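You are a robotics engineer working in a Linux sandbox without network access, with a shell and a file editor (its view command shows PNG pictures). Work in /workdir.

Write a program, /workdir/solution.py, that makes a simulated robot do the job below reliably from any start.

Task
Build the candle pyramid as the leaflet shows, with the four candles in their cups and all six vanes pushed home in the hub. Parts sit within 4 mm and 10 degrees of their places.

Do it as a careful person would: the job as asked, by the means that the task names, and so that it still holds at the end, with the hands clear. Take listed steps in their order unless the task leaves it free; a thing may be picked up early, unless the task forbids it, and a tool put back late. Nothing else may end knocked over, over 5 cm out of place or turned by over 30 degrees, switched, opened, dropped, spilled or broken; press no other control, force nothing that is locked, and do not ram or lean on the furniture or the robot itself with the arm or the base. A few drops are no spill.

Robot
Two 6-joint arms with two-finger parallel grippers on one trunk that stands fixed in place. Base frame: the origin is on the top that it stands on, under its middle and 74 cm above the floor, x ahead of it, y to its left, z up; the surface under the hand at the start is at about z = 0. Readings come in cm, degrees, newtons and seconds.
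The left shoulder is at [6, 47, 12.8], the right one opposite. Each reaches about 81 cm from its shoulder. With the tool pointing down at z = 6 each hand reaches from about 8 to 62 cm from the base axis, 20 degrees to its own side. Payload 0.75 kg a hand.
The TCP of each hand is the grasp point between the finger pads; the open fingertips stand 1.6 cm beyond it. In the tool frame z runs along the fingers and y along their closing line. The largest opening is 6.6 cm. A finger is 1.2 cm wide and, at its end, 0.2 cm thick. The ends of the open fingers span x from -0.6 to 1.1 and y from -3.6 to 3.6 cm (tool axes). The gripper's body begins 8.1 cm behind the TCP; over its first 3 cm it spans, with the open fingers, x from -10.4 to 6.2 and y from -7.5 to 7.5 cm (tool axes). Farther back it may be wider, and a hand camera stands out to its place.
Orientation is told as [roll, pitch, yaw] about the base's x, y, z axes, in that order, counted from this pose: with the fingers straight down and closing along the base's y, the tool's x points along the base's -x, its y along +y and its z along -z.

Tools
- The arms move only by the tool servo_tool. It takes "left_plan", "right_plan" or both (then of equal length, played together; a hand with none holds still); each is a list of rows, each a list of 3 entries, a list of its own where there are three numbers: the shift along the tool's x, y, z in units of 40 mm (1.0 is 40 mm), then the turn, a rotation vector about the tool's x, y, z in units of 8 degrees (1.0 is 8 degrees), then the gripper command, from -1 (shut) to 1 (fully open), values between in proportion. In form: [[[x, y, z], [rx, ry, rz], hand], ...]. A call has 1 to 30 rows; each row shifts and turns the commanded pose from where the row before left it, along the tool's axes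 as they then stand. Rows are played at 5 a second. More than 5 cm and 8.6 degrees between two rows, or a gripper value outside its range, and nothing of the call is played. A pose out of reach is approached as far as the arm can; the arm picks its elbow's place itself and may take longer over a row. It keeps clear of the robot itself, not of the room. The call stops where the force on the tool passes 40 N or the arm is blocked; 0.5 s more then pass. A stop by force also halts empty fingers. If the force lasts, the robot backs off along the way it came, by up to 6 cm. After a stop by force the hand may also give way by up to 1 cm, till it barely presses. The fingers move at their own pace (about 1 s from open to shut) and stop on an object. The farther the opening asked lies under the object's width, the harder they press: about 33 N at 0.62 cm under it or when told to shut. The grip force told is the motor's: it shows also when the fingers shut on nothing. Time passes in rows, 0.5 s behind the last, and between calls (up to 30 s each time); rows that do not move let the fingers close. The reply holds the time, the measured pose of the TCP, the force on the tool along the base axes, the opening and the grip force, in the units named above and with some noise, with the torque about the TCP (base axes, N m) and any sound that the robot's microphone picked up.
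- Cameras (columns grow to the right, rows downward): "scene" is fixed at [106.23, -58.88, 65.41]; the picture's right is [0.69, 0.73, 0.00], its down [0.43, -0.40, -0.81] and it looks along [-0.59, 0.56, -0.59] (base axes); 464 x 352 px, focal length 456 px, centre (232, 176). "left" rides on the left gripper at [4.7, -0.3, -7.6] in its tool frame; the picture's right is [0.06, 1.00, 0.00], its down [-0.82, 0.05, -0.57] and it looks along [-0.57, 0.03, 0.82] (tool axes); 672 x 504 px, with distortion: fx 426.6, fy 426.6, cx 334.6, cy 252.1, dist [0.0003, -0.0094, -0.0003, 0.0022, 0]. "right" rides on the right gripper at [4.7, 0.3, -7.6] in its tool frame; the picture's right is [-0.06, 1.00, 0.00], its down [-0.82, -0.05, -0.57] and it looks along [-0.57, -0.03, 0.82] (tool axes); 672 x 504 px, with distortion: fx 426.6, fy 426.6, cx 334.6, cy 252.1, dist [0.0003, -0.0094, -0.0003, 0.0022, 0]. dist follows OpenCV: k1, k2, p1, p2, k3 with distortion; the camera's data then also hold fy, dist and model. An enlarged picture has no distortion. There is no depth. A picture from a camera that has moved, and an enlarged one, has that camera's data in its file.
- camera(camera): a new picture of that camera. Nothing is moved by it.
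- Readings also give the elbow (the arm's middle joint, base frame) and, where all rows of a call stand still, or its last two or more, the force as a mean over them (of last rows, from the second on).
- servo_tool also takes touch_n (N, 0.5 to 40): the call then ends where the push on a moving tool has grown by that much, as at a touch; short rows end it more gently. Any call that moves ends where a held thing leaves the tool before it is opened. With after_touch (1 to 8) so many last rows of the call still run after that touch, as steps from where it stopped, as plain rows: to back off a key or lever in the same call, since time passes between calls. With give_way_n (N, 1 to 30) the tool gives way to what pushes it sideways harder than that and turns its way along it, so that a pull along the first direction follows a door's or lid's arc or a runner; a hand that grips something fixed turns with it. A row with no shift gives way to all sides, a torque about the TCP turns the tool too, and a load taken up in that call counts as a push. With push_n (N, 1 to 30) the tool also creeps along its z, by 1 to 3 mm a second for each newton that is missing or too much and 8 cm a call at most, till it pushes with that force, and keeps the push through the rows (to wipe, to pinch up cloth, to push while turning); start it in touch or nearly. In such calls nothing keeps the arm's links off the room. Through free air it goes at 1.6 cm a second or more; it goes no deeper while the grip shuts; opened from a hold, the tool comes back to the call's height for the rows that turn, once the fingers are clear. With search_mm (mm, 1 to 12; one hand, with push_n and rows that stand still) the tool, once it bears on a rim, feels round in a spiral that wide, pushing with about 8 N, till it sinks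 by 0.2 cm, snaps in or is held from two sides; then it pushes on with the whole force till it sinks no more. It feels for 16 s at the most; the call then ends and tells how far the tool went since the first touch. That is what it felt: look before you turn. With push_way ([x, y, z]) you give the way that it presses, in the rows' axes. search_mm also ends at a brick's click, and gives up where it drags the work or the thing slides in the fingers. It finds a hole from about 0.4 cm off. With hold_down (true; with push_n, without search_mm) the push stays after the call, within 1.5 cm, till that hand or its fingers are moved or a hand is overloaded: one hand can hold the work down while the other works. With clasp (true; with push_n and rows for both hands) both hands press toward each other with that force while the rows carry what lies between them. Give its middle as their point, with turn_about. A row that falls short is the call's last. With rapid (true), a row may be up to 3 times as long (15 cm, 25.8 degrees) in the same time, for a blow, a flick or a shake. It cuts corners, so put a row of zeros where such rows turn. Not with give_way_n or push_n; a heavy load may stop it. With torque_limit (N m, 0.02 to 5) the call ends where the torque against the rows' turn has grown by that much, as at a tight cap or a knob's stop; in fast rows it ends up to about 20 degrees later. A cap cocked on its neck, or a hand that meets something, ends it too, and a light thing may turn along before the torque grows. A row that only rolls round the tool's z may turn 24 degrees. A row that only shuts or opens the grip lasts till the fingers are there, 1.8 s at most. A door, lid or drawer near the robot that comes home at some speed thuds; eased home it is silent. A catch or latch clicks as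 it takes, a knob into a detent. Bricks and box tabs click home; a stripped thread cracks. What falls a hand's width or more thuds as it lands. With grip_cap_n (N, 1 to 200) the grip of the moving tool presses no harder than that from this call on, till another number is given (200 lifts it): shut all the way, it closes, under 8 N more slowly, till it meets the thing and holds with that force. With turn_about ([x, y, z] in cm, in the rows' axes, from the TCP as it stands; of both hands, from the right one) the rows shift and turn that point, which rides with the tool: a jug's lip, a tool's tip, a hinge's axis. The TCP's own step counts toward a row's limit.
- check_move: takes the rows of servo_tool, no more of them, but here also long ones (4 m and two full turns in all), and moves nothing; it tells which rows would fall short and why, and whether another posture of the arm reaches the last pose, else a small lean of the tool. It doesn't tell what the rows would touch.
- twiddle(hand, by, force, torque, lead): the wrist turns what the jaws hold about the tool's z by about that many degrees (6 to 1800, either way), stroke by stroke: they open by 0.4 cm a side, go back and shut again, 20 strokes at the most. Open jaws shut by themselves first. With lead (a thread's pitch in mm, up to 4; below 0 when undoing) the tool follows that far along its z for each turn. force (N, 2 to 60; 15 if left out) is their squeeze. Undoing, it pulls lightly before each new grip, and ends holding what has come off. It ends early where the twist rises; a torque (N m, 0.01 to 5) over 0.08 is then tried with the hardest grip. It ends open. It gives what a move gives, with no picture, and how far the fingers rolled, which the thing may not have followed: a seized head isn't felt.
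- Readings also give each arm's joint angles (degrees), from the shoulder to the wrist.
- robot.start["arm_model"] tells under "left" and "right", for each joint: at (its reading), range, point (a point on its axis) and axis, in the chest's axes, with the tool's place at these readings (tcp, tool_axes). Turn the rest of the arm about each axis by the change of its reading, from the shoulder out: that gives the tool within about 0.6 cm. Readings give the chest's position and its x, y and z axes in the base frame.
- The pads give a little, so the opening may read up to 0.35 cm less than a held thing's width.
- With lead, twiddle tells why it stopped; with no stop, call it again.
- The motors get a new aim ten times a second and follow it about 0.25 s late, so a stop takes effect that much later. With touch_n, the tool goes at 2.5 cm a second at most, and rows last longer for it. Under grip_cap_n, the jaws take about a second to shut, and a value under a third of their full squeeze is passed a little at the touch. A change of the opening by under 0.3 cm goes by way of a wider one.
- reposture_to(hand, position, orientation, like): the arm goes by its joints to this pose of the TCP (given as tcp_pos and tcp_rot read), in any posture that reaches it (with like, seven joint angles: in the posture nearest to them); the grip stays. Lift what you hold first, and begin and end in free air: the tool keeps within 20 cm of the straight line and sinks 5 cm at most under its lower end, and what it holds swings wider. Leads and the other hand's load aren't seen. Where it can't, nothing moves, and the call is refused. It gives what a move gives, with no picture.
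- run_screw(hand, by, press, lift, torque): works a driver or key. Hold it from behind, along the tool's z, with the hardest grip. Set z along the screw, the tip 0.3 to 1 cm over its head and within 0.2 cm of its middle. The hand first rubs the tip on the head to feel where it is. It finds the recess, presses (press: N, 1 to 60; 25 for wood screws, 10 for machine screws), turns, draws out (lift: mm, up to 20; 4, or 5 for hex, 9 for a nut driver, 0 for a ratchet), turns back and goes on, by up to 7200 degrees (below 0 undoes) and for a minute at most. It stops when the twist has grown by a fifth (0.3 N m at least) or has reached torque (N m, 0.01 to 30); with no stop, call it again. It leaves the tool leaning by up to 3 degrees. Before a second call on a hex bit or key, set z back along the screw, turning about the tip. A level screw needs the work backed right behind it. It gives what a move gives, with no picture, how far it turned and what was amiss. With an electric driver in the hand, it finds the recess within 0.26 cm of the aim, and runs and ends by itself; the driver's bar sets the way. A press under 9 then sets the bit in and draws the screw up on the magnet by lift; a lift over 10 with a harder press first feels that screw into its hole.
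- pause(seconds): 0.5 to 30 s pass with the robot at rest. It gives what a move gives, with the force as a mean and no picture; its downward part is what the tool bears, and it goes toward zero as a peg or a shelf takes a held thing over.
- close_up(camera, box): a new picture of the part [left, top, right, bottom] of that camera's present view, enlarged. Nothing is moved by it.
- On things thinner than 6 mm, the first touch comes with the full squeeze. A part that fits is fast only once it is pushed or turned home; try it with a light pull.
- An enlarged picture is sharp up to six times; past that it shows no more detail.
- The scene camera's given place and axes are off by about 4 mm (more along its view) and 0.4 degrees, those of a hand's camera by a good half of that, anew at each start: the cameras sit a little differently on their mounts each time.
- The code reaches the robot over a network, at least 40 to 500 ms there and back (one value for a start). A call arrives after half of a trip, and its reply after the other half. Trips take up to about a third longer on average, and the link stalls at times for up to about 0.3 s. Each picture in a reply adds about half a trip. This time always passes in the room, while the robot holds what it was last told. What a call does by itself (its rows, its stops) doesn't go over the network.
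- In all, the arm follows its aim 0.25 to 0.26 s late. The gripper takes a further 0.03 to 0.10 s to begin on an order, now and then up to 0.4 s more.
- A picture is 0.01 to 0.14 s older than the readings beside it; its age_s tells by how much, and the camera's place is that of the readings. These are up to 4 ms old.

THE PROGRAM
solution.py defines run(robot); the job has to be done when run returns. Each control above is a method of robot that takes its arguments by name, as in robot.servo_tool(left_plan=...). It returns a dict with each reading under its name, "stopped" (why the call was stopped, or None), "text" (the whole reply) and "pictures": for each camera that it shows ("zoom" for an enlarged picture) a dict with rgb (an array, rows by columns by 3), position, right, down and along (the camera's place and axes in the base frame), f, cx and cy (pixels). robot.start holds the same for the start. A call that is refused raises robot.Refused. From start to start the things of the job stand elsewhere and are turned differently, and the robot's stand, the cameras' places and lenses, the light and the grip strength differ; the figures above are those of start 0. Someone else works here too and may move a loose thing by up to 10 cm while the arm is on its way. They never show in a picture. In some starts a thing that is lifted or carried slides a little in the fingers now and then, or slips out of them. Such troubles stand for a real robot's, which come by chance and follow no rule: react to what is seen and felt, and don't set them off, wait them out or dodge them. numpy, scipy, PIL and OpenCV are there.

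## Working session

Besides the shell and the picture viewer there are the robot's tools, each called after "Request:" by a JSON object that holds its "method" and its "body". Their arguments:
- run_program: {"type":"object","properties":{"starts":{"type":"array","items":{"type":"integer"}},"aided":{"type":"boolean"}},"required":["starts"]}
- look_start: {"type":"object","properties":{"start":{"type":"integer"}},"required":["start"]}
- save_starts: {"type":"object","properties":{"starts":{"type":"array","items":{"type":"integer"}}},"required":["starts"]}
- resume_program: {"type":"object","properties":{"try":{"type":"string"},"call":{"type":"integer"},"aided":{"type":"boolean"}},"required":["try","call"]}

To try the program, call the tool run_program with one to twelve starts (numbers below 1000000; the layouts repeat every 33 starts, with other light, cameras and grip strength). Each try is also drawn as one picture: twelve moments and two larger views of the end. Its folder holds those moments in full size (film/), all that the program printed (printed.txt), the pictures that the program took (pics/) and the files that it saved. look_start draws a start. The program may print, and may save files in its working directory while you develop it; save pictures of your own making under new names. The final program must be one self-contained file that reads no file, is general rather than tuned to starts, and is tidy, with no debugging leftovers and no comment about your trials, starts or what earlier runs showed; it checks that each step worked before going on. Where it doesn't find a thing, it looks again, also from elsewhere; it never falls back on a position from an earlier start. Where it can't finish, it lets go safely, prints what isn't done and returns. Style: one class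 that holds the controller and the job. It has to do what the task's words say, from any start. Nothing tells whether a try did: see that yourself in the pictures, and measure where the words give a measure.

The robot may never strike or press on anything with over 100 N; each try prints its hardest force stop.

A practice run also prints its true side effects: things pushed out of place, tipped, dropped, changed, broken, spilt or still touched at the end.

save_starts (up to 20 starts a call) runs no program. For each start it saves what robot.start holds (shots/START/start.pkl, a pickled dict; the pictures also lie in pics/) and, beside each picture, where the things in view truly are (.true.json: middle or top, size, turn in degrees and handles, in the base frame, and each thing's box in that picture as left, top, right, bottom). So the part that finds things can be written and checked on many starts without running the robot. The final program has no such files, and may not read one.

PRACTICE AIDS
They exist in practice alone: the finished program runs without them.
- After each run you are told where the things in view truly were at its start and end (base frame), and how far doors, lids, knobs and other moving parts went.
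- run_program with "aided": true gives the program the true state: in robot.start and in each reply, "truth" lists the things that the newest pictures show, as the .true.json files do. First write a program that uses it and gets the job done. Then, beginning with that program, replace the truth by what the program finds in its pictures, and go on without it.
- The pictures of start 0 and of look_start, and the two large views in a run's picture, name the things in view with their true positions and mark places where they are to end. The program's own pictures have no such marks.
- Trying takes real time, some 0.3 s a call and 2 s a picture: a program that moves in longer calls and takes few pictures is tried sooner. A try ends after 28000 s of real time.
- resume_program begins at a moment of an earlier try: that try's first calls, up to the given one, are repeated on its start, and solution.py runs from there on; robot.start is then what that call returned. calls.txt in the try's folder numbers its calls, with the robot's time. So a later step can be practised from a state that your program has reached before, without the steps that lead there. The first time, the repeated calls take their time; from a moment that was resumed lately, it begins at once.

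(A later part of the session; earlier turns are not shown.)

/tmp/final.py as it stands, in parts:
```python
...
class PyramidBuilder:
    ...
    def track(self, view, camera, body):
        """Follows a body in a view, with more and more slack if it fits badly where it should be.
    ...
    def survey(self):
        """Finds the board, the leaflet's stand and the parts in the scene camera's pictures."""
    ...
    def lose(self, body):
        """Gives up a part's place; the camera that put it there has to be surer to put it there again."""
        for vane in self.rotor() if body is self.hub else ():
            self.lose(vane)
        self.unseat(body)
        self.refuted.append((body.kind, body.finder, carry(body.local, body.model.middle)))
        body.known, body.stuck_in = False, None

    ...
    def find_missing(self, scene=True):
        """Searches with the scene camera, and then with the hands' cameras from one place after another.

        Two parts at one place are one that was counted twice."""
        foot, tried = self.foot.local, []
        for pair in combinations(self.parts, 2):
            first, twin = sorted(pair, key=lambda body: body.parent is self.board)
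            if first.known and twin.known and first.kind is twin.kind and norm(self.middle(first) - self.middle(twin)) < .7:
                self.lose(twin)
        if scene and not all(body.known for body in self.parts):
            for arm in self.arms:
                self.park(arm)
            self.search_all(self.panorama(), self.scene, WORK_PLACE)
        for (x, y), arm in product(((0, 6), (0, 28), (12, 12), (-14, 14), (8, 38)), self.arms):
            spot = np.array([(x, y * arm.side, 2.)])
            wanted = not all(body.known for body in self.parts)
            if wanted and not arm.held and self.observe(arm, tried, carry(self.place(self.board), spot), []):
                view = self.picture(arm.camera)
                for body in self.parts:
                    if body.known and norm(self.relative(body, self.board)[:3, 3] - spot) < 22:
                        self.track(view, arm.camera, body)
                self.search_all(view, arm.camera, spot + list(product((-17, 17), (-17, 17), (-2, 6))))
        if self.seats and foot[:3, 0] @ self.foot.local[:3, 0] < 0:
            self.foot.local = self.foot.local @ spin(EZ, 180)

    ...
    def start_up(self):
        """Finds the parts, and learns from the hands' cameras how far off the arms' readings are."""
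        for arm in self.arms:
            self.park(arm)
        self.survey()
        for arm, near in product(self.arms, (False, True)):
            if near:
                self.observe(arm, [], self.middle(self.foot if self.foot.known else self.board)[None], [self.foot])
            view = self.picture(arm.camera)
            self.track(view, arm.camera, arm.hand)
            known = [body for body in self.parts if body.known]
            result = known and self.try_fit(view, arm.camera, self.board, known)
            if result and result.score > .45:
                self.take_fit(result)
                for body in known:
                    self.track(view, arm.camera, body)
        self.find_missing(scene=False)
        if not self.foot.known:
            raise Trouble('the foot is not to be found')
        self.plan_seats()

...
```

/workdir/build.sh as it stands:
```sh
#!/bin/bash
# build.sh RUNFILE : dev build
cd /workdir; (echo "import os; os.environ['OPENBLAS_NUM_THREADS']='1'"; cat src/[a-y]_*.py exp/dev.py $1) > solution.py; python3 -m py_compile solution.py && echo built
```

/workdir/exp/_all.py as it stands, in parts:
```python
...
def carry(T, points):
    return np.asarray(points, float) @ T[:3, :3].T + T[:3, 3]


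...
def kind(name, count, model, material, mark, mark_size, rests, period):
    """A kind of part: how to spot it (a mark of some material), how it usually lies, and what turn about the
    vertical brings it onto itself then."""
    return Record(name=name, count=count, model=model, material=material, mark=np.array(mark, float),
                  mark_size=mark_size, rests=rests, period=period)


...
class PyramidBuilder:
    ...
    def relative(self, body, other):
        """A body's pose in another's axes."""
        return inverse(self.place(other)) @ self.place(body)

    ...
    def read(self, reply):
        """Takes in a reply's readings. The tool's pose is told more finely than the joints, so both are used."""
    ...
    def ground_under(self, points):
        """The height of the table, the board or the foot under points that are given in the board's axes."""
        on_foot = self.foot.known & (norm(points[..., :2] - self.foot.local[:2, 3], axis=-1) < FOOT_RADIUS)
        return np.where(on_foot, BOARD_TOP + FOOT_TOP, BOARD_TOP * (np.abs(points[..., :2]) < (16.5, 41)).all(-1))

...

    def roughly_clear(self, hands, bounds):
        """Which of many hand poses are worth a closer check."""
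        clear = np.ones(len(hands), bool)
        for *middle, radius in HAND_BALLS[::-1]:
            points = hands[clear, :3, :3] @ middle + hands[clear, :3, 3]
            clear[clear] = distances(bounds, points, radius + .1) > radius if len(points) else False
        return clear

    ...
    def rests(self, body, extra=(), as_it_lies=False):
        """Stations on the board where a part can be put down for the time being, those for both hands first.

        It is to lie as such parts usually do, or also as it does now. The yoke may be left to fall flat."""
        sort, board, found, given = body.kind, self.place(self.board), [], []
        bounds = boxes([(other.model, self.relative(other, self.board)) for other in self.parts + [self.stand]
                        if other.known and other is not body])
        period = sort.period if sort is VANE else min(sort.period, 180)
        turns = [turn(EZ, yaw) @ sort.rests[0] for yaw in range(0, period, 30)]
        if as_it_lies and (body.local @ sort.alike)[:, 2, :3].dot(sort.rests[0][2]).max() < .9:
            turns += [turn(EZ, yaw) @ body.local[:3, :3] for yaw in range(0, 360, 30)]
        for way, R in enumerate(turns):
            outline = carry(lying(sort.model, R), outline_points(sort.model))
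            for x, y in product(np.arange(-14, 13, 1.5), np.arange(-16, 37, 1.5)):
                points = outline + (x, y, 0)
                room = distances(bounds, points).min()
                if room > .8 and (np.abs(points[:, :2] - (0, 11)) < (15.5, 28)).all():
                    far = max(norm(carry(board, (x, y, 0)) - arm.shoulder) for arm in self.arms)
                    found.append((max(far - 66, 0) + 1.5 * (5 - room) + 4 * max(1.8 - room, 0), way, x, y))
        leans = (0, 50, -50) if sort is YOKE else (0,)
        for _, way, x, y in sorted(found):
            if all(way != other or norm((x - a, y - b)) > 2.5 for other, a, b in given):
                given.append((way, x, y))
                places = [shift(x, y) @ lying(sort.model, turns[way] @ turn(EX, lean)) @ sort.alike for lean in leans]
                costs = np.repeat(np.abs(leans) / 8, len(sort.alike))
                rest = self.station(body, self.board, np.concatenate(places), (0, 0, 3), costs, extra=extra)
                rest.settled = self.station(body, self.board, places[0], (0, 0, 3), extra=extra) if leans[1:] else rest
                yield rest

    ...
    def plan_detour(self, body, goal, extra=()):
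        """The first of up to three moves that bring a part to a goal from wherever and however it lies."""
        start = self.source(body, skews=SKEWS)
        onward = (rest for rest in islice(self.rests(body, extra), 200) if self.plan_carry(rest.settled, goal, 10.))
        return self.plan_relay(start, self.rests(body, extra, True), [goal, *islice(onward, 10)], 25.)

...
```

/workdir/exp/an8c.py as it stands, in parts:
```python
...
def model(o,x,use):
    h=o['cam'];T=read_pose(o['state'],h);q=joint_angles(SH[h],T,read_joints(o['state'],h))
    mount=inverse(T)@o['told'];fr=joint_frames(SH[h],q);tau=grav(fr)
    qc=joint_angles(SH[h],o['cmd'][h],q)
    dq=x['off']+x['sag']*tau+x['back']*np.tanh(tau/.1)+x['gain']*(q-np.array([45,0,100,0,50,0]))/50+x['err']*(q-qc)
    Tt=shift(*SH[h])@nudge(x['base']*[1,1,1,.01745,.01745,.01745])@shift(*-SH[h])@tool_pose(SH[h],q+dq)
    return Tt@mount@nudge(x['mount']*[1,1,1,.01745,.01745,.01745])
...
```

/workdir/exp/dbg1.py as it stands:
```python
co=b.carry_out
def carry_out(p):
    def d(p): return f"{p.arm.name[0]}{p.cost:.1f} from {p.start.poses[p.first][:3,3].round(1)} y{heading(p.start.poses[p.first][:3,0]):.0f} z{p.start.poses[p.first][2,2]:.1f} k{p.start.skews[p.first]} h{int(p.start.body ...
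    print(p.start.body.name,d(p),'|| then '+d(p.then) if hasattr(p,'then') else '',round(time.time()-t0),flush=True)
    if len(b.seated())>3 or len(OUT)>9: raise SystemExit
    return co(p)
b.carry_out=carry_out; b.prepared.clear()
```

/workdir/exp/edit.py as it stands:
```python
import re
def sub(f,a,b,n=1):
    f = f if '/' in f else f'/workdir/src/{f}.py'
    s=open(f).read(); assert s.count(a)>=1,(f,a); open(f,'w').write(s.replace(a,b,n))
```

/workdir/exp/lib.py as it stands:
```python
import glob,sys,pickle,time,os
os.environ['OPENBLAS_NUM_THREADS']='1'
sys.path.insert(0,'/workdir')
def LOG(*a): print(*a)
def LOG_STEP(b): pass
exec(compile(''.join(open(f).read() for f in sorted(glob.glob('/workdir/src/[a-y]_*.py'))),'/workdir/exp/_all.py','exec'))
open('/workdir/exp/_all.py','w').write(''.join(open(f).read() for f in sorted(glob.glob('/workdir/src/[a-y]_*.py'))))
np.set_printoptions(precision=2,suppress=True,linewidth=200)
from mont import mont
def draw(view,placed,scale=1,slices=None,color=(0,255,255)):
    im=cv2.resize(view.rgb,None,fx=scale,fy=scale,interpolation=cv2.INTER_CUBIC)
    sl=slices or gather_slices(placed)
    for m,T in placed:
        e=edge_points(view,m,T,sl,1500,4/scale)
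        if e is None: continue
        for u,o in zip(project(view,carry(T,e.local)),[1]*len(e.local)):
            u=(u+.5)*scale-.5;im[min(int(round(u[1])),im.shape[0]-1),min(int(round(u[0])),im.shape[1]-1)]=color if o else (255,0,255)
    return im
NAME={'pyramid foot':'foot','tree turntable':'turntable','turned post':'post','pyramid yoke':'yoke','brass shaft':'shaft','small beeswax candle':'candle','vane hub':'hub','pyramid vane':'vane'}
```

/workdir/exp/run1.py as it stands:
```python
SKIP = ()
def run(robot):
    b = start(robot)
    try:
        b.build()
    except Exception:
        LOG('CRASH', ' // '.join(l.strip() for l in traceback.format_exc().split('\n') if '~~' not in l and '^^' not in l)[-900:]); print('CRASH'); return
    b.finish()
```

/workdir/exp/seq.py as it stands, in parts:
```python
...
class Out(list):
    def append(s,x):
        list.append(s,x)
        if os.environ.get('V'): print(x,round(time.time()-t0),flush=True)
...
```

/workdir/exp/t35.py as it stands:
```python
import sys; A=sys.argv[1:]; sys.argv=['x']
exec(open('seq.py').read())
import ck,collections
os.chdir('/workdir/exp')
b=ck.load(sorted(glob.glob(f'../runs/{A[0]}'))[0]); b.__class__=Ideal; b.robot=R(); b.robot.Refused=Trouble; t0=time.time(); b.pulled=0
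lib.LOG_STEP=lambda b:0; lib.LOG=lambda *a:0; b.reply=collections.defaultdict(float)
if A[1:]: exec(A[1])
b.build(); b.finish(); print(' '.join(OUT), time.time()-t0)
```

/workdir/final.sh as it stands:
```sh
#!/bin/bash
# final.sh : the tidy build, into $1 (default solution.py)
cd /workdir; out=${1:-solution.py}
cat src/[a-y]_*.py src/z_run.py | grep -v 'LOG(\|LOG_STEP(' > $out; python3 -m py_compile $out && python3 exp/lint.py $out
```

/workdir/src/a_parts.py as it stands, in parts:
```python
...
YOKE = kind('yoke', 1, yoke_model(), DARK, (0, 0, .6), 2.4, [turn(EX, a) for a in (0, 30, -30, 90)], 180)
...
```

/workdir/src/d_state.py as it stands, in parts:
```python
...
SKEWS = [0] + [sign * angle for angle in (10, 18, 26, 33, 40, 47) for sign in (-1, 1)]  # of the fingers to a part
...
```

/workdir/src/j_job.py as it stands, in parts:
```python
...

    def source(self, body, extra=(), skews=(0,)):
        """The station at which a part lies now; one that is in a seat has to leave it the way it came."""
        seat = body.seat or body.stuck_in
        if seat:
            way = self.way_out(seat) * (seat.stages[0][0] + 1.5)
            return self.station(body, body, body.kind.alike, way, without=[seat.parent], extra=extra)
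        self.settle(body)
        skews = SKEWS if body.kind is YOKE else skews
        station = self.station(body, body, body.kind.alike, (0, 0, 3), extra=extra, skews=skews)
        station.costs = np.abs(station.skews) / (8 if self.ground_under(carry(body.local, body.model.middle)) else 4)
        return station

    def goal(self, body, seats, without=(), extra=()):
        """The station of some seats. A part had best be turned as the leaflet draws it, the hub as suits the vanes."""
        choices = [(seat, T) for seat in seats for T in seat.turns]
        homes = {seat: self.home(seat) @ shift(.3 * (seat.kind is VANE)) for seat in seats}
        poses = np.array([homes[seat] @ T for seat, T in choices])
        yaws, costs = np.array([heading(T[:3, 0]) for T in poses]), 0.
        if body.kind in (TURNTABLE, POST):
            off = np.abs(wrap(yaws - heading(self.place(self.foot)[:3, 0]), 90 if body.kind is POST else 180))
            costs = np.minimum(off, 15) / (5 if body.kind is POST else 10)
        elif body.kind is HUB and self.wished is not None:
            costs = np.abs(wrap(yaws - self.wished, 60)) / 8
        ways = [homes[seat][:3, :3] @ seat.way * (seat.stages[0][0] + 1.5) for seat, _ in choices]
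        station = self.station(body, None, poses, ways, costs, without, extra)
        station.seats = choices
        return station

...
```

View /workdir/m.png

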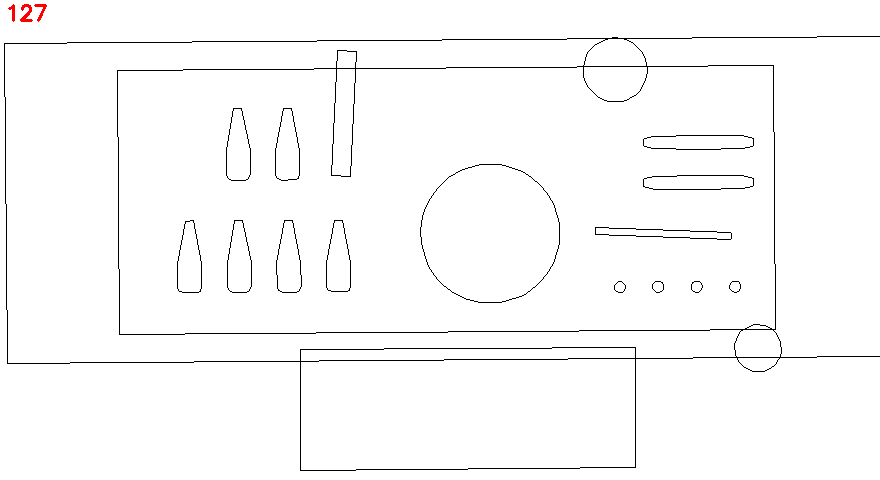

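```bash
cd /workdir; python3 - <<'E'
exec(open('/workdir/exp/edit.py').read())
sub('f_plan','''                rest.settled = self.station(body, self.board, places[0], (0, 0, 3), extra=extra) if leans[1:] else rest
''','''                rest.settled = self.lying_at(body, self.board, places[0], extra) if sort is YOKE else rest
''')
sub('f_plan','''    def roughly_clear(self''','''    def lying_at(self, body, parent, places, extra=(), skewed=False):
        """The station at which a loose part is picked up. The long yoke may always be gripped at a skew."""
        skews = SKEWS if skewed or body.kind is YOKE else (0,)
        station = self.station(body, parent, places, (0, 0, 3), extra=extra, skews=skews)
        middle = carry(self.relative(parent, self.board) @ places[0], body.model.middle)
        station.costs = np.abs(station.skews) / (8 if self.ground_under(middle) else 4)
        return station

    def roughly_clear(self''')
sub('f_plan','start = self.source(body, skews=SKEWS)','start = self.source(body, skewed=True)')
s=open('src/j_job.py').read()
a=s.index('        skews = SKEWS if body.kind is YOKE else skews'); b=s.index('    def goal(')
s=s[:a]+'''        return self.lying_at(body, body, body.kind.alike, extra, skewed)

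'''+s[b:]
s=s.replace('def source(self, body, extra=(), skews=(0,)):','def source(self, body, extra=(), skewed=False):')
open('src/j_job.py','w').write(s)
E
cd exp; (timeout 570 python3 t35.py '034_start127/ck_0034*' 'exec(open("dbg1.py").read())' > o1.txt & timeout 570 python3 t35.py '034_start127/ck_0246*' 'exec(open("dbg1.py").read())' > o2.txt; wait); cat o1.txt o2.txt
```

```text
yoke l2.4 from [67.8 12.   1.4] y177 z1.0 k0 h0 to [64.  -1.7  1.4] y120 z1.0 || then r5.9 from [64.  -1.7  1.4] y-60 z1.0 k10 h1 to [68.6 -9.2  1.4] y-90 z1.0 134
yoke r5.9 from [64.  -1.7  1.4] y-60 z1.0 k10 h1 to [68.6 -9.2  1.4] y-90 z1.0 || then r6.9 from [68.6 -9.2  1.4] y-90 z1.0 k-40 h0 to [52.8 -6.3 15.5] y-126 z1.0 155
turntable r1.1 from [ 73.3 -21.9   1.4] y-12 z1.0 k0 h0 to [52.8 -6.3  3. ] y54 z1.0  160
post r2.4 from [ 64.2 -25.4   2.2] y59 z0.0 k0 h0 to [56.5 -1.3  3.1] y-126 z1.0  161
post r2.4 from [ 59.1 -25.5   2.2] y-95 z0.0 k0 h0 to [ 49.1 -11.3   3.1] y54 z1.0  162
yoke r6.5 from [68.6 -9.2  1.4] y-90 z1.0 k-33 h0 to [52.8 -6.3 15.5] y-126 z1.0  164
shaft r2.5 from [ 53.1 -19.4   2.6] y178 z-0.0 k0 h0 to [52.8 -6.3  3. ] y-146 z1.0  168
yoke r5.7 from [64.2 -1.8  1.4] y-60 z1.0 k10 h1 to [ 67.1 -10.7   1.4] y-60 z1.0 || then r4.2 from [ 67.1 -10.7   1.4] y-60 z1.0 k0 h1 to [67.1 -9.2  1.4] y-90 z1.0 261
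yoke r4.1 from [ 67.1 -10.7   1.4] y-60 z1.0 k0 h1 to [67.1 -9.2  1.4] y-90 z1.0 || then r4.9 from [67.1 -9.2  1.4] y-90 z1.0 k-26 h0 to [52.8 -6.2 15.5] y-118 z1.0 265
yoke r4.9 from [67.1 -9.2  1.4] y-90 z1.0 k-26 h0 to [52.8 -6.2 15.5] y-118 z1.0  266
shaft r2.6 from [ 53.1 -19.3   2.5] y-42 z-0.0 k0 h0 to [52.8 -6.3  3. ] y-148 z1.0  270
```

```bash
cd /workdir; python3 - <<'E'
exec(open('/workdir/exp/edit.py').read())
sub('j_job','''        self.survey()
        for arm, near''','''        self.survey()
        seen = {body: [] for body in self.parts}
        for arm, near''')
sub('j_job','''                    self.track(view, arm.camera, body)
        self.find_missing(scene=False)''','''                    seen[body].append(self.track(view, arm.camera, body))
        for body, verdicts in seen.items():
            if verdicts.count(False) > 1 and True not in verdicts:
                self.lose(body)
        self.find_missing(scene=False)''')
E
./final.sh /tmp/final.py; python3 - <<'E'
import glob,re,collections
# how often would a true part be lost by this rule at start-up?
for d in sorted(glob.glob('/workdir/runs/03[234]_start*/log.txt')):
    L=open(d).read().split('TRUTH')[0]; c=collections.defaultdict(list)
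    for k,v in re.findall(r' (foot|turn|yoke|shaf|hub)([-+?])',L): c[k].append(v)
    o=[k+''.join(v) for k,v in c.items() if v.count('-')>1 and '+' not in v]
    if o: print(d[14:-8],o)
E
cd exp; (timeout 575 python3 seq.py 1 2 19 > o1.txt & timeout 575 python3 seq.py 28 30 12 > o2.txt; wait); cat o1.txt o2.txt
```

```text
unused globals ['run']
unused methods Record []
unused methods Trouble []
unused methods PyramidBuilder []
unused fields []
2592 lines; long: []
034_start69 ['yoke----']
1 yoR12>k-33 yoL7>! yoL6> tuR2* poR5* poR2 yoL1 shR3 caL5 caR1 caR0> caL0 caR0 huR1 vaL0 vaL0 -70 vaL0 -70 vaL0 vaL2 -70 vaL1 146s 139MB 
2 tuR3 poR3 poR2 yoL7k33 shR3 caR6> caL1 caR6> caL3 caR1 caR0 huR1 vaL0 vaL0 -70 vaL0 vaL2 -70 vaL1 -70 vaL1 143s 159MB 
19 yoR7>k-33 tuR1 poR2 poR2 yoL2 shR3 caR0> caL4 caR0> caL0 caR0 caR0 huR1 vaL1 +60x -60 vaL1 -60 vaL1 -60 vaL2 -60 vaL2 -60 vaL2 96s 159MB 
28 foot-14 0.0 yoL2> yoR4> tuR1 poR3 poR2 yoR3 shR3 caR3 caR1> caL0 caR1 caR1 huR1 vaL1 -60 vaL1 -60 vaL1 -60 vaL1 -60 vaL2 -60 vaL3 253s 151MB 
30 yoL14>k-10h tuR0 poR2 poR2 yoL1 shR3 caR0> caL2 caR1 caR2 caR0 huR1 vaL0 vaL0 -70 vaL0 vaL0 -70 vaL1 -70 vaL1 75s 151MB 
12 yoL7>k33 tuR2 poR4* poR2 yoL2 shR3 caR0> caL4 caR3 caR3 caR0 huR1 vaL0 -40 vaL0 -60 vaL1 -60 vaL0 -60 vaL0 -60 vaL0 91s 151MB 
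```

```bash
cd /workdir; ./build.sh exp/run1.py; rm -rf src_v4; cp -r src src_v4
```

```text
built
```

Request:
{"method": "run_program", "body": {"starts": [118,160,134,102,78,75,98,137,156,80,93,114], "aided": true}}

```text
start 118: the program ran to its end; ended at 1317 s after 780 calls; force stops 0; side effects: none; picture: runs/035_start118/film.png
truly, at the start (base frame, cm): pyramid foot middle [53.7, -7.6, 2.9], turned 148.0 degrees; tree turntable middle [67.3, -33.7, 3.8], turned 53.0 degrees; turned post middle [54.0, -36.5, 2.2], turned 151.0 degrees; turned post middle [59.0, -36.5, 2.2], turned 151.0 degrees; pyramid yoke middle [68.4, -4.7, 2.0], turned 91.0 degrees; brass shaft middle [48.0, -32.0, 2.6], turned 180.0 degrees; small beeswax candle middle [41.0, -41.0, 4.3], turned 90.0 degrees; small beeswax candle middle [41.0, -36.2, 4.3], turned 90.0 degrees; small beeswax candle middle [41.0, -31.4, 4.3], turned 90.0 degrees; small beeswax candle middle [41.0, -26.6, 4.3], turned 90.0 degrees; vane hub middle [32.1, -31.5, 3.0], turned 20.0 degrees; pyramid vane middle [45.2, 8.5, 2.1], turned 90.0 degrees; pyramid vane middle [45.2, 14.7, 2.1], turned 90.0 degrees; pyramid vane middle [45.2, 20.9, 2.1], turned 90.0 degrees; pyramid vane middle [45.2, 27.1, 2.1], turned 90.0 degrees; pyramid vane middle [59.2, 14.7, 2.1], turned 90.0 degrees
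truly, at the end (base frame, cm): pyramid foot middle [53.7, -7.6, 2.9], turned 148.0 degrees; tree turntable middle [53.7, -7.6, 5.4], turned 149.0 degrees; turned post middle [59.0, -10.9, 10.0], turned 58.0 degrees; turned post middle [48.5, -4.3, 10.0], turned 58.0 degrees; pyramid yoke middle [53.8, -7.6, 16.1], turned 148.0 degrees; brass shaft middle [53.8, -7.6, 11.5], turned 60.0 degrees; small beeswax candle middle [52.2, -1.2, 5.9], turned 105.0 degrees; small beeswax candle middle [60.2, -6.1, 5.9], turned 172.0 degrees; small beeswax candle middle [55.3, -14.0, 5.9], turned 79.0 degrees; small beeswax candle middle [47.3, -9.1, 5.9], turned 102.0 degrees; vane hub middle [54.0, -7.5, 20.6], turned -24.0 degrees; pyramid vane middle [49.0, -11.0, 21.3], turned 126.0 degrees; pyramid vane middle [54.5, -13.5, 21.2], turned -174.0 degrees; pyramid vane middle [58.9, -4.1, 21.2], turned -55.0 degrees; pyramid vane middle [48.5, -5.0, 21.4], turned 67.0 degrees; pyramid vane middle [59.4, -10.1, 21.2], turned -115.0 degrees
The pyramid is built.

start 160: the program ran to its end; ended at 1583 s after 920 calls; force stops 0; side effects: none; picture: runs/035_start160/film.png
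truly, at the start (base frame, cm): pyramid foot middle [52.6, -6.4, 2.9], turned -110.0 degrees; tree turntable middle [72.7, -21.7, 3.8], turned 168.0 degrees; turned post middle [58.7, -32.1, 2.2], turned 57.0 degrees; turned post middle [63.7, -32.1, 2.2], turned 57.0 degrees; pyramid yoke middle [67.2, 12.2, 2.0], turned 177.0 degrees; brass shaft middle [52.7, -27.7, 2.6], turned -179.0 degrees; small beeswax candle middle [45.8, -36.7, 4.3], turned 91.0 degrees; small beeswax candle middle [45.7, -31.9, 4.3], turned 91.0 degrees; small beeswax candle middle [45.7, -27.1, 4.3], turned 91.0 degrees; small beeswax candle middle [45.6, -22.3, 4.3], turned 91.0 degrees; vane hub middle [38.1, -39.6, 3.0], turned 88.0 degrees; pyramid vane middle [49.5, 12.8, 2.1], turned 91.0 degrees; pyramid vane middle [49.4, 19.0, 2.1], turned 91.0 degrees; pyramid vane middle [49.3, 25.2, 2.1], turned 91.0 degrees; pyramid vane middle [49.3, 31.4, 2.1], turned 91.0 degrees; pyramid vane middle [63.4, 19.1, 2.1], turned 91.0 degrees
truly, at the end (base frame, cm): pyramid foot middle [52.0, -6.1, 2.9], turned -123.0 degrees; tree turntable middle [52.0, -6.1, 5.4], turned -121.0 degrees; turned post middle [48.7, -11.4, 10.0], turned 59.0 degrees; turned post middle [55.4, -1.0, 10.0], turned 58.0 degrees; pyramid yoke middle [52.2, -6.2, 16.1], turned 57.0 degrees; brass shaft middle [52.1, -6.2, 11.5], turned 2.0 degrees; small beeswax candle middle [58.4, -4.7, 5.9], turned 81.0 degrees; small beeswax candle middle [50.6, 0.3, 5.9], turned 162.0 degrees; small beeswax candle middle [53.4, -12.6, 5.9], turned 53.0 degrees; small beeswax candle middle [45.6, -7.5, 5.9], turned 104.0 degrees; vane hub middle [52.4, -6.3, 20.6], turned -82.0 degrees; pyramid vane middle [47.6,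 -10.0, 21.3], turned 128.0 degrees; pyramid vane middle [53.2, -12.3, 21.1], turned -173.0 degrees; pyramid vane middle [51.7, -0.3, 21.3], turned 8.0 degrees; pyramid vane middle [46.9, -4.1, 21.5], turned 72.0 degrees; pyramid vane middle [58.0, -8.6, 21.0], turned -113.0 degrees
The pyramid is built.

start 134: the program ran to its end; ended at 1435 s after 796 calls; force stops 0; side effects: none; picture: runs/035_start134/film.png
truly, at the start (base frame, cm): pyramid foot middle [50.5, 7.4, 2.9], turned 175.0 degrees; tree turntable middle [66.0, -12.1, 3.8], turned 108.0 degrees; turned post middle [59.0, -25.5, 2.2], turned 16.0 degrees; turned post middle [64.0, -25.4, 2.2], turned 16.0 degrees; pyramid yoke middle [67.3, 6.1, 2.0], turned 90.0 degrees; brass shaft middle [53.0, -21.0, 2.6], turned -180.0 degrees; small beeswax candle middle [46.0, -30.0, 4.3], turned 90.0 degrees; small beeswax candle middle [46.0, -25.2, 4.3], turned 90.0 degrees; small beeswax candle middle [46.0, -20.4, 4.3], turned 90.0 degrees; small beeswax candle middle [45.9, -15.6, 4.3], turned 90.0 degrees; vane hub middle [37.5, -29.3, 2.4], turned -81.0 degrees; pyramid vane middle [50.0, 19.5, 2.1], turned 90.0 degrees; pyramid vane middle [50.0, 25.7, 2.1], turned 90.0 degrees; pyramid vane middle [49.9, 31.9, 2.1], turned 90.0 degrees; pyramid vane middle [49.9, 38.1, 2.1], turned 90.0 degrees; pyramid vane middle [64.0, 25.8, 2.1], turned 90.0 degrees
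truly, at the end (base frame, cm): pyramid foot middle [50.5, 7.4, 2.9], turned 176.0 degrees; tree turntable middle [50.5, 7.4, 5.4], turned 176.0 degrees; turned post middle [56.7, 6.9, 10.0], turned 76.0 degrees; turned post middle [44.4, 7.9, 10.0], turned 85.0 degrees; pyramid yoke middle [50.6, 7.4, 16.1], turned 176.0 degrees; brass shaft middle [50.5, 7.4, 11.5], turned 102.0 degrees; small beeswax candle middle [45.6, 3.1, 5.9], turned 124.0 degrees; small beeswax candle middle [46.2, 12.4, 5.9], turned 22.0 degrees; small beeswax candle middle [55.6, 11.6, 5.9], turned 111.0 degrees; small beeswax candle middle [54.8, 2.4, 5.9], turned 19.0 degrees; vane hub middle [37.5, -29.3, 2.4], turned -81.0 degrees; pyramid vane middle [50.0, 19.5, 2.1], turned 90.0 degrees; pyramid vane middle [50.0, 25.7, 2.1], turned 90.0 degrees; pyramid vane middle [49.9, 31.9, 2.1], turned 90.0 degrees; pyramid vane middle [49.9, 38.1, 2.1], turned 90.0 degrees; pyramid vane middle [64.0, 25.8, 2.1], turned 90.0 degrees
Not done: hub, vane, vane, vane, vane, vane, vane. Last trouble: the hub is not to be found.

start 102: the program ran to its end; ended at 1050 s after 771 calls; force stops 0; side effects: none; picture: runs/035_start102/film.png
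truly, at the start (base frame, cm): pyramid foot middle [48.1, -6.3, 2.9], turned 10.0 degrees; tree turntable middle [64.9, -29.3, 3.8], turned -116.0 degrees; turned post middle [52.5, -36.8, 2.2], turned 75.0 degrees; turned post middle [57.5, -36.9, 2.2], turned 75.0 degrees; pyramid yoke middle [66.1, 0.4, 2.0], turned -118.0 degrees; brass shaft middle [46.6, -32.2, 2.6], turned 179.0 degrees; small beeswax candle middle [39.4, -41.2, 4.3], turned 89.0 degrees; small beeswax candle middle [39.5, -36.4, 4.3], turned 89.0 degrees; small beeswax candle middle [39.6, -31.6, 4.3], turned 89.0 degrees; small beeswax candle middle [39.6, -26.8, 4.3], turned 89.0 degrees; vane hub middle [33.0, -31.6, 3.0], turned 94.0 degrees; pyramid vane middle [44.3, 8.3, 2.1], turned 89.0 degrees; pyramid vane middle [44.4, 14.5, 2.1], turned 89.0 degrees; pyramid vane middle [44.4, 20.7, 2.1], turned 89.0 degrees; pyramid vane middle [44.5, 26.9, 2.1], turned 89.0 degrees; pyramid vane middle [58.4, 14.3, 2.1], turned 89.0 degrees
truly, at the end (base frame, cm): pyramid foot middle [44.4, -13.9, 2.9], turned 8.0 degrees; tree turntable middle [44.5, -13.9, 5.4], turned -172.0 degrees; turned post middle [50.8, -13.0, 10.0], turned 98.0 degrees; turned post middle [38.5, -14.7, 10.0], turned 96.0 degrees; pyramid yoke middle [44.8, -13.8, 16.1], turned -172.0 degrees; brass shaft middle [44.7, -13.8, 11.5], turned 107.0 degrees; small beeswax candle middle [40.4, -19.1, 5.9], turned -33.0 degrees; small beeswax candle middle [48.4, -8.7, 5.9], turned 177.0 degrees; small beeswax candle middle [39.2, -9.9, 5.9], turned -124.0 degrees; small beeswax candle middle [49.7, -17.9, 5.9], turned 23.0 degrees; vane hub middle [45.1, -13.7, 20.6], turned 28.0 degrees; pyramid vane middle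 [44.3, 8.3, 2.1], turned 89.0 degrees; pyramid vane middle [44.4, 14.5, 2.1], turned 89.0 degrees; pyramid vane middle [44.4, 20.7, 2.1], turned 89.0 degrees; pyramid vane middle [45.4, -7.7, 21.2], turned -2.0 degrees; pyramid vane middle [50.2, -17.0, 20.9], turned -124.0 degrees
Not done: vane, vane, vane, setting the frame upright. Last trouble: no hand gets at a vane to turn the hub.

start 78: the program ran to its end; ended at 1175 s after 774 calls; force stops 0; side effects: none; picture: runs/035_start78/film.png
truly, at the start (base frame, cm): pyramid foot middle [53.6, 4.4, 2.9], turned 88.0 degrees; tree turntable middle [71.9, -13.4, 3.8], turned 63.0 degrees; turned post middle [57.8, -27.2, 2.2], turned 73.0 degrees; turned post middle [62.8, -27.4, 2.2], turned 73.0 degrees; pyramid yoke middle [71.7, 6.5, 2.0], turned -79.0 degrees; brass shaft middle [52.0, -22.6, 2.6], turned 178.0 degrees; small beeswax candle middle [44.7, -31.4, 4.3], turned 88.0 degrees; small beeswax candle middle [44.8, -26.6, 4.3], turned 88.0 degrees; small beeswax candle middle [44.9, -21.8, 4.3], turned 88.0 degrees; small beeswax candle middle [45.1, -17.0, 4.3], turned 88.0 degrees; vane hub middle [37.5, -21.2, 3.0], turned 10.0 degrees; pyramid vane middle [50.2, 18.0, 2.1], turned 88.0 degrees; pyramid vane middle [50.4, 24.2, 2.1], turned 88.0 degrees; pyramid vane middle [50.6, 30.4, 2.1], turned 88.0 degrees; pyramid vane middle [50.7, 36.6, 2.1], turned 88.0 degrees; pyramid vane middle [64.4, 23.8, 2.1], turned 88.0 degrees
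truly, at the end (base frame, cm): pyramid foot middle [53.6, 4.4, 2.9], turned 89.0 degrees; tree turntable middle [53.7, 4.4, 5.4], turned 89.0 degrees; turned post middle [53.8, 10.6, 10.0], turned 79.0 degrees; turned post middle [53.5, -1.8, 10.0], turned 87.0 degrees; pyramid yoke middle [53.7, 4.5, 16.1], turned -92.0 degrees; brass shaft middle [53.7, 4.5, 11.5], turned 16.0 degrees; small beeswax candle middle [58.2, -0.3, 5.9], turned 74.0 degrees; small beeswax candle middle [49.1, 9.2, 5.9], turned 147.0 degrees; small beeswax candle middle [48.8, -0.1, 5.9], turned 118.0 degrees; small beeswax candle middle [58.4, 8.9, 5.9], turned 97.0 degrees; vane hub middle [53.9, 4.6, 20.6], turned 61.0 degrees; pyramid vane middle [56.9, -0.6, 21.3], turned -149.0 degrees; pyramid vane middle [59.9, 4.6, 21.1], turned -90.0 degrees; pyramid vane middle [50.8, 9.8, 21.2], turned 31.0 degrees; pyramid vane middle [47.9, 4.5, 21.4], turned 93.0 degrees; pyramid vane middle [50.9, -0.6, 21.3], turned 151.0 degrees
The pyramid is built.

start 75: the program ran to its end; ended at 1313 s after 727 calls; force stops 0; side effects: none; picture: runs/035_start75/film.png
truly, at the start (base frame, cm): pyramid foot middle [48.4, 3.4, 2.9], turned 3.0 degrees; tree turntable middle [66.4, -21.4, 3.8], turned 9.0 degrees; turned post middle [54.0, -26.5, 2.2], turned 58.0 degrees; turned post middle [59.0, -26.5, 2.2], turned 58.0 degrees; pyramid yoke middle [65.3, -2.1, 2.0], turned 92.0 degrees; brass shaft middle [48.0, -22.0, 2.6], turned 180.0 degrees; small beeswax candle middle [41.0, -31.0, 4.3], turned 90.0 degrees; small beeswax candle middle [41.0, -26.2, 4.3], turned 90.0 degrees; small beeswax candle middle [41.0, -21.4, 4.3], turned 90.0 degrees; small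 beeswax candle middle [41.0, -16.6, 4.3], turned 90.0 degrees; vane hub middle [31.6, -28.0, 3.0], turned -111.0 degrees; pyramid vane middle [45.2, 18.5, 2.1], turned 90.0 degrees; pyramid vane middle [45.2, 24.7, 2.1], turned 90.0 degrees; pyramid vane middle [45.2, 30.9, 2.1], turned 90.0 degrees; pyramid vane middle [45.2, 37.1, 2.1], turned 90.0 degrees; pyramid vane middle [59.2, 24.7, 2.1], turned 90.0 degrees
truly, at the end (base frame, cm): pyramid foot middle [48.4, 3.4, 2.9], turned 3.0 degrees; tree turntable middle [48.4, 3.4, 5.4], turned 2.0 degrees; turned post middle [54.6, 3.7, 10.0], turned 3.0 degrees; turned post middle [42.2, 3.0, 10.0], turned 2.0 degrees; pyramid yoke middle [48.5, 3.3, 16.1], turned 3.0 degrees; brass shaft middle [48.5, 3.3, 11.5], turned 94.0 degrees; small beeswax candle middle [52.9, 8.3, 5.9], turned 23.0 degrees; small beeswax candle middle [44.1, -1.5, 5.9], turned 171.0 degrees; small beeswax candle middle [53.3, -1.0, 5.9], turned 165.0 degrees; small beeswax candle middle [43.5, 7.8, 5.9], turned 28.0 degrees; vane hub middle [48.6, 3.2, 20.6], turned -173.0 degrees; pyramid vane middle [54.6, 3.8, 21.2], turned -83.0 degrees; pyramid vane middle [51.1, 8.7, 21.3], turned -23.0 degrees; pyramid vane middle [42.6, 2.5, 21.3], turned 97.0 degrees; pyramid vane middle [45.0, 8.0, 21.4], turned 39.0 degrees; pyramid vane middle [52.2, -1.7, 21.1], turned -144.0 degrees
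The pyramid is built.

start 98: the program ran to its end; ended at 1496 s after 945 calls; force stops 0; side effects: none; picture: runs/035_start98/film.png
truly, at the start (base frame, cm): pyramid foot middle [49.3, 3.8, 2.9], turned 91.0 degrees; tree turntable middle [68.2, -13.1, 3.8], turned 79.0 degrees; turned post middle [54.6, -27.6, 2.2], turned 37.0 degrees; turned post middle [59.6, -27.6, 2.2], turned 37.0 degrees; pyramid yoke middle [66.3, 4.9, 2.0], turned 87.0 degrees; brass shaft middle [48.6, -23.2, 2.6], turned -179.0 degrees; small beeswax candle middle [41.6, -32.2, 4.3], turned 91.0 degrees; small beeswax candle middle [41.6, -27.4, 4.3], turned 91.0 degrees; small beeswax candle middle [41.5, -22.6, 4.3], turned 91.0 degrees; small beeswax candle middle [41.5, -17.8, 4.3], turned 91.0 degrees; vane hub middle [41.9, -10.7, 4.4], turned 91.0 degrees; pyramid vane middle [45.3, 17.3, 2.1], turned 91.0 degrees; pyramid vane middle [45.3, 23.5, 2.1], turned 91.0 degrees; pyramid vane middle [45.2, 29.7, 2.1], turned 91.0 degrees; pyramid vane middle [45.2, 35.9, 2.1], turned 91.0 degrees; pyramid vane middle [59.3, 23.6, 2.1], turned 91.0 degrees
truly, at the end (base frame, cm): pyramid foot middle [49.3, 3.9, 2.9], turned 91.0 degrees; tree turntable middle [49.3, 3.9, 5.4], turned 91.0 degrees; turned post middle [49.4, -2.3, 10.0], turned 91.0 degrees; turned post middle [49.2, 10.1, 10.0], turned 91.0 degrees; pyramid yoke middle [49.4, 3.9, 16.1], turned 91.0 degrees; brass shaft middle [49.4, 3.9, 11.5], turned 49.0 degrees; small beeswax candle middle [54.0, -0.7, 5.9], turned 80.0 degrees; small beeswax candle middle [53.9, 8.6, 5.9], turned 92.0 degrees; small beeswax candle middle [44.7, -0.8, 5.9], turned 71.0 degrees; small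 beeswax candle middle [44.6, 8.5, 5.9], turned 36.0 degrees; vane hub middle [49.5, 4.0, 20.6], turned 152.0 degrees; pyramid vane middle [54.8, 1.1, 21.2], turned -119.0 degrees; pyramid vane middle [44.4, 0.8, 21.4], turned 125.0 degrees; pyramid vane middle [54.7, 7.1, 21.1], turned -59.0 degrees; pyramid vane middle [44.3, 6.9, 21.3], turned 62.0 degrees; pyramid vane middle [49.6, -2.0, 21.3], turned -178.0 degrees
The pyramid is built.

start 137: the program ran to its end; ended at 1264 s after 807 calls; force stops 0; side effects: none; picture: runs/035_start137/film.png
truly, at the start (base frame, cm): pyramid foot middle [49.0, 5.0, 2.9], turned 90.0 degrees; tree turntable middle [66.9, -13.7, 3.8], turned -178.0 degrees; turned post middle [54.0, -26.5, 2.2], turned 31.0 degrees; turned post middle [59.0, -26.5, 2.2], turned 31.0 degrees; pyramid yoke middle [69.6, 21.7, 1.5], turned 85.0 degrees; brass shaft middle [48.1, -22.0, 2.6], turned 180.0 degrees; small beeswax candle middle [41.0, -31.0, 4.3], turned 90.0 degrees; small beeswax candle middle [41.0, -26.2, 4.3], turned 90.0 degrees; small beeswax candle middle [41.0, -21.4, 4.3], turned 90.0 degrees; small beeswax candle middle [41.0, -16.6, 4.3], turned 90.0 degrees; vane hub middle [41.5, -9.5, 4.4], turned 90.0 degrees; pyramid vane middle [45.2, 18.5, 2.1], turned 90.0 degrees; pyramid vane middle [45.2, 24.7, 2.1], turned 90.0 degrees; pyramid vane middle [45.2, 30.9, 2.1], turned 90.0 degrees; pyramid vane middle [45.2, 37.1, 2.1], turned 90.0 degrees; pyramid vane middle [59.2, 24.7, 2.1], turned 90.0 degrees
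truly, at the end (base frame, cm): pyramid foot middle [49.0, 5.0, 2.9], turned 90.0 degrees; tree turntable middle [49.0, 5.0, 5.4], turned -90.0 degrees; turned post middle [49.0, -1.2, 10.0], turned 90.0 degrees; turned post middle [49.0, 11.2, 10.0], turned 89.0 degrees; pyramid yoke middle [49.1, 5.1, 16.1], turned 90.0 degrees; brass shaft middle [49.0, 5.1, 11.5], turned 35.0 degrees; small beeswax candle middle [44.3, 0.3, 5.9], turned -77.0 degrees; small beeswax candle middle [53.6, 0.3, 5.9], turned -107.0 degrees; small beeswax candle middle [53.7, 9.7, 5.9], turned 85.0 degrees; small beeswax candle middle [44.3, 9.7, 5.9], turned -21.0 degrees; vane hub middle [49.2, 5.2, 20.6], turned -147.0 degrees; pyramid vane middle [54.6, 2.4, 21.2], turned -117.0 degrees; pyramid vane middle [54.3, 8.5, 21.1], turned -58.0 degrees; pyramid vane middle [48.9, 11.2, 21.2], turned 3.0 degrees; pyramid vane middle [44.2, 1.9, 21.4], turned 126.0 degrees; pyramid vane middle [49.5, -0.8, 21.3], turned -176.0 degrees
The pyramid is built.

start 156: the program ran to its end; ended at 1419 s after 812 calls; force stops 0; side effects: none; picture: runs/035_start156/film.png
truly, at the start (base frame, cm): pyramid foot middle [57.2, 4.1, 2.9], turned -3.0 degrees; tree turntable middle [59.1, -11.9, 3.8], turned 89.0 degrees; turned post middle [53.4, -27.4, 2.2], turned 162.0 degrees; turned post middle [58.4, -27.4, 2.2], turned 162.0 degrees; pyramid yoke middle [70.8, 12.8, 0.6], turned 89.0 degrees; brass shaft middle [47.5, -22.8, 2.6], turned 179.0 degrees; small beeswax candle middle [40.3, -31.7, 4.3], turned 89.0 degrees; small beeswax candle middle [40.4, -26.9, 4.3], turned 89.0 degrees; small beeswax candle middle [40.4, -22.1, 4.3], turned 89.0 degrees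; small beeswax candle middle [40.5, -17.3, 4.3], turned 89.0 degrees; vane hub middle [66.1, -22.0, 4.4], turned -115.0 degrees; pyramid vane middle [45.2, 17.8, 2.1], turned 89.0 degrees; pyramid vane middle [45.2, 24.0, 2.1], turned 89.0 degrees; pyramid vane middle [45.3, 30.2, 2.1], turned 89.0 degrees; pyramid vane middle [45.4, 36.4, 2.1], turned 89.0 degrees; pyramid vane middle [59.2, 23.8, 2.1], turned 89.0 degrees
truly, at the end (base frame, cm): pyramid foot middle [57.2, 4.1, 2.9], turned -3.0 degrees; tree turntable middle [57.2, 4.1, 5.4], turned 177.0 degrees; turned post middle [63.4, 3.8, 10.0], turned 66.0 degrees; turned post middle [51.0, 4.5, 10.0], turned 85.0 degrees; pyramid yoke middle [57.3, 4.2, 16.1], turned -3.0 degrees; brass shaft middle [57.2, 4.1, 11.5], turned 43.0 degrees; small beeswax candle middle [52.9, 9.0, 5.9], turned 129.0 degrees; small beeswax candle middle [52.3, -0.2, 5.9], turned -139.0 degrees; small beeswax candle middle [61.6, -0.8, 5.9], turned -157.0 degrees; small beeswax candle middle [62.2, 8.5, 5.9], turned 124.0 degrees; vane hub middle [57.3, 4.2, 20.6], turned -62.0 degrees; pyramid vane middle [54.0, -0.9, 21.3], turned 148.0 degrees; pyramid vane middle [63.3, 3.8, 21.2], turned -93.0 degrees; pyramid vane middle [54.5, 9.5, 21.2], turned 28.0 degrees; pyramid vane middle [51.3, 4.4, 21.3], turned 90.0 degrees; pyramid vane middle [60.0, -1.2, 21.3], turned -152.0 degrees
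The pyramid is built.

start 80: the program ran to its end; ended at 1283 s after 687 calls; force stops 0; side effects: none; picture: runs/035_start80/film.png
truly, at the start (base frame, cm): pyramid foot middle [49.6, 4.4, 2.9], turned 91.0 degrees; tree turntable middle [67.5, -22.2, 3.8], turned -178.0 degrees; turned post middle [54.9, -27.1, 2.2], turned 62.0 degrees; turned post middle [59.9, -27.0, 2.2], turned 62.0 degrees; pyramid yoke middle [65.0, -11.3, 2.0], turned -27.0 degrees; brass shaft middle [48.9, -22.6, 2.6], turned -179.0 degrees; small beeswax candle middle [42.0, -31.7, 4.3], turned 91.0 degrees; small beeswax candle middle [41.9, -26.9, 4.3], turned 91.0 degrees; small beeswax candle middle [41.9, -22.1, 4.3], turned 91.0 degrees; small beeswax candle middle [41.8, -17.3, 4.3], turned 91.0 degrees; vane hub middle [33.5, -23.6, 2.4], turned -84.0 degrees; pyramid vane middle [45.7, 17.9, 2.1], turned 91.0 degrees; pyramid vane middle [45.6, 24.1, 2.1], turned 91.0 degrees; pyramid vane middle [45.6, 30.3, 2.1], turned 91.0 degrees; pyramid vane middle [45.5, 36.5, 2.1], turned 91.0 degrees; pyramid vane middle [59.6, 24.2, 2.1], turned 91.0 degrees
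truly, at the end (base frame, cm): pyramid foot middle [49.6, 4.4, 2.9], turned 91.0 degrees; tree turntable middle [49.6, 4.4, 5.4], turned -89.0 degrees; turned post middle [49.8, -1.8, 10.0], turned 92.0 degrees; turned post middle [49.6, 10.6, 10.0], turned 91.0 degrees; pyramid yoke middle [49.8, 4.4, 16.1], turned 91.0 degrees; brass shaft middle [49.7, 4.4, 11.5], turned 24.0 degrees; small beeswax candle middle [54.4, -0.2, 5.9], turned 68.0 degrees; small beeswax candle middle [54.2, 9.2, 5.9], turned 96.0 degrees; small beeswax candle middle [45.1, -0.3, 5.9], turned 53.0 degrees; small beeswax candle middle [44.9, 9.0, 5.9], turned -172.0 degrees; vane hub middle [49.9, 4.4, 20.6], turned -128.0 degrees; pyramid vane middle [44.0, 5.4, 21.4], turned 83.0 degrees; pyramid vane middle [47.8, 10.1, 21.3], turned 21.0 degrees; pyramid vane middle [55.9, 3.4, 21.1], turned -100.0 degrees; pyramid vane middle [53.8, 9.1, 21.2], turned -39.0 degrees; pyramid vane middle [52.0, -1.2, 21.2], turned -159.0 degrees
The pyramid is built.

start 93: the program ran to its end; ended at 1352 s after 790 calls; force stops 0; side effects: none; picture: runs/035_start93/film.png
truly, at the start (base frame, cm): pyramid foot middle [48.7, -4.9, 2.9], turned -171.0 degrees; tree turntable middle [71.3, -28.7, 3.8], turned 94.0 degrees; turned post middle [59.0, -32.4, 2.2], turned 26.0 degrees; turned post middle [64.0, -32.3, 2.2], turned 26.0 degrees; pyramid yoke middle [62.5, -21.3, 2.0], turned -5.0 degrees; brass shaft middle [52.9, -28.1, 2.6], turned -179.0 degrees; small beeswax candle middle [46.1, -37.2, 4.3], turned 91.0 degrees; small beeswax candle middle [46.0, -32.4, 4.3], turned 91.0 degrees; small beeswax candle middle [45.9, -27.6, 4.3], turned 91.0 degrees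; small beeswax candle middle [45.8, -22.8, 4.3], turned 91.0 degrees; vane hub middle [39.3, -31.3, 3.0], turned -5.0 degrees; pyramid vane middle [49.2, 12.4, 2.1], turned 91.0 degrees; pyramid vane middle [49.1, 18.6, 2.1], turned 91.0 degrees; pyramid vane middle [48.9, 24.8, 2.1], turned 91.0 degrees; pyramid vane middle [48.8, 31.0, 2.1], turned 91.0 degrees; pyramid vane middle [63.1, 18.9, 2.1], turned 91.0 degrees
truly, at the end (base frame, cm): pyramid foot middle [48.7, -4.9, 2.9], turned -171.0 degrees; tree turntable middle [48.7, -4.9, 5.4], turned -169.0 degrees; turned post middle [54.9, -3.8, 10.0], turned 101.0 degrees; turned post middle [42.6, -5.8, 10.0], turned 100.0 degrees; pyramid yoke middle [48.8, -4.8, 16.1], turned 9.0 degrees; brass shaft middle [48.8, -4.9, 11.5], turned 118.0 degrees; small beeswax candle middle [43.4, -1.0, 5.9], turned 8.0 degrees; small beeswax candle middle [44.9, -10.2, 5.9], turned 178.0 degrees; small beeswax candle middle [54.1, -8.7, 5.9], turned 157.0 degrees; small beeswax candle middle [52.6, 0.5, 5.9], turned 14.0 degrees; vane hub middle [49.0, -4.8, 20.6], turned -124.0 degrees; pyramid vane middle [51.6, -10.3, 21.2], turned -154.0 degrees; pyramid vane middle [45.5, -9.8, 21.3], turned 146.0 degrees; pyramid vane middle [52.4, 0.1, 21.2], turned -34.0 degrees; pyramid vane middle [43.0, -4.4, 21.4], turned 89.0 degrees; pyramid vane middle [55.0, -5.3, 21.1], turned -95.0 degrees
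The pyramid is built.

start 114: the program ran to its end; ended at 1163 s after 749 calls; force stops 0; side effects: none; picture: runs/035_start114/film.png
truly, at the start (base frame, cm): pyramid foot middle [46.1, -3.1, 2.9], turned -3.0 degrees; tree turntable middle [63.6, -12.5, 3.8], turned -80.0 degrees; turned post middle [54.0, -34.7, 2.2], turned 37.0 degrees; turned post middle [59.0, -34.7, 2.2], turned 37.0 degrees; pyramid yoke middle [63.8, 10.2, 2.0], turned -6.0 degrees; brass shaft middle [48.0, -30.2, 2.6], turned -180.0 degrees; small beeswax candle middle [41.0, -39.2, 4.3], turned 90.0 degrees; small beeswax candle middle [41.0, -34.4, 4.3], turned 90.0 degrees; small beeswax candle middle [41.0, -29.6, 4.3], turned 90.0 degrees; small beeswax candle middle [41.0, -24.8, 4.3], turned 90.0 degrees; vane hub middle [63.8, 1.1, 4.4], turned -147.0 degrees; pyramid vane middle [45.1, 10.3, 2.1], turned 90.0 degrees; pyramid vane middle [45.1, 16.5, 2.1], turned 90.0 degrees; pyramid vane middle [45.1, 22.7, 2.1], turned 90.0 degrees; pyramid vane middle [45.1, 28.9, 2.1], turned 90.0 degrees; pyramid vane middle [59.1, 16.5, 2.1], turned 90.0 degrees
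truly, at the end (base frame, cm): pyramid foot middle [46.1, -3.1, 2.9], turned -3.0 degrees; tree turntable middle [46.2, -3.1, 5.4], turned -2.0 degrees; turned post middle [52.4, -3.4, 10.0], turned 87.0 degrees; turned post middle [40.0, -2.8, 10.0], turned 87.0 degrees; pyramid yoke middle [46.2, -3.1, 16.1], turned -3.0 degrees; brass shaft middle [46.2, -3.1, 11.5], turned -13.0 degrees; small beeswax candle middle [51.1, 1.3, 5.9], turned 71.0 degrees; small beeswax candle middle [41.7, 1.7, 5.9], turned 10.0 degrees; small beeswax candle middle [41.3, -7.5, 5.9], turned 168.0 degrees; small beeswax candle middle [50.6, -8.0, 5.9], turned 148.0 degrees; vane hub middle [46.4, -3.1, 20.6], turned 18.0 degrees; pyramid vane middle [40.7, -5.0, 21.5], turned 111.0 degrees; pyramid vane middle [45.0, -8.9, 21.3], turned 168.0 degrees; pyramid vane middle [52.1, -1.3, 21.2], turned -73.0 degrees; pyramid vane middle [42.0, 1.1, 21.3], turned 48.0 degrees; pyramid vane middle [50.8, -7.2, 21.2], turned -133.0 degrees
The pyramid is built.
```

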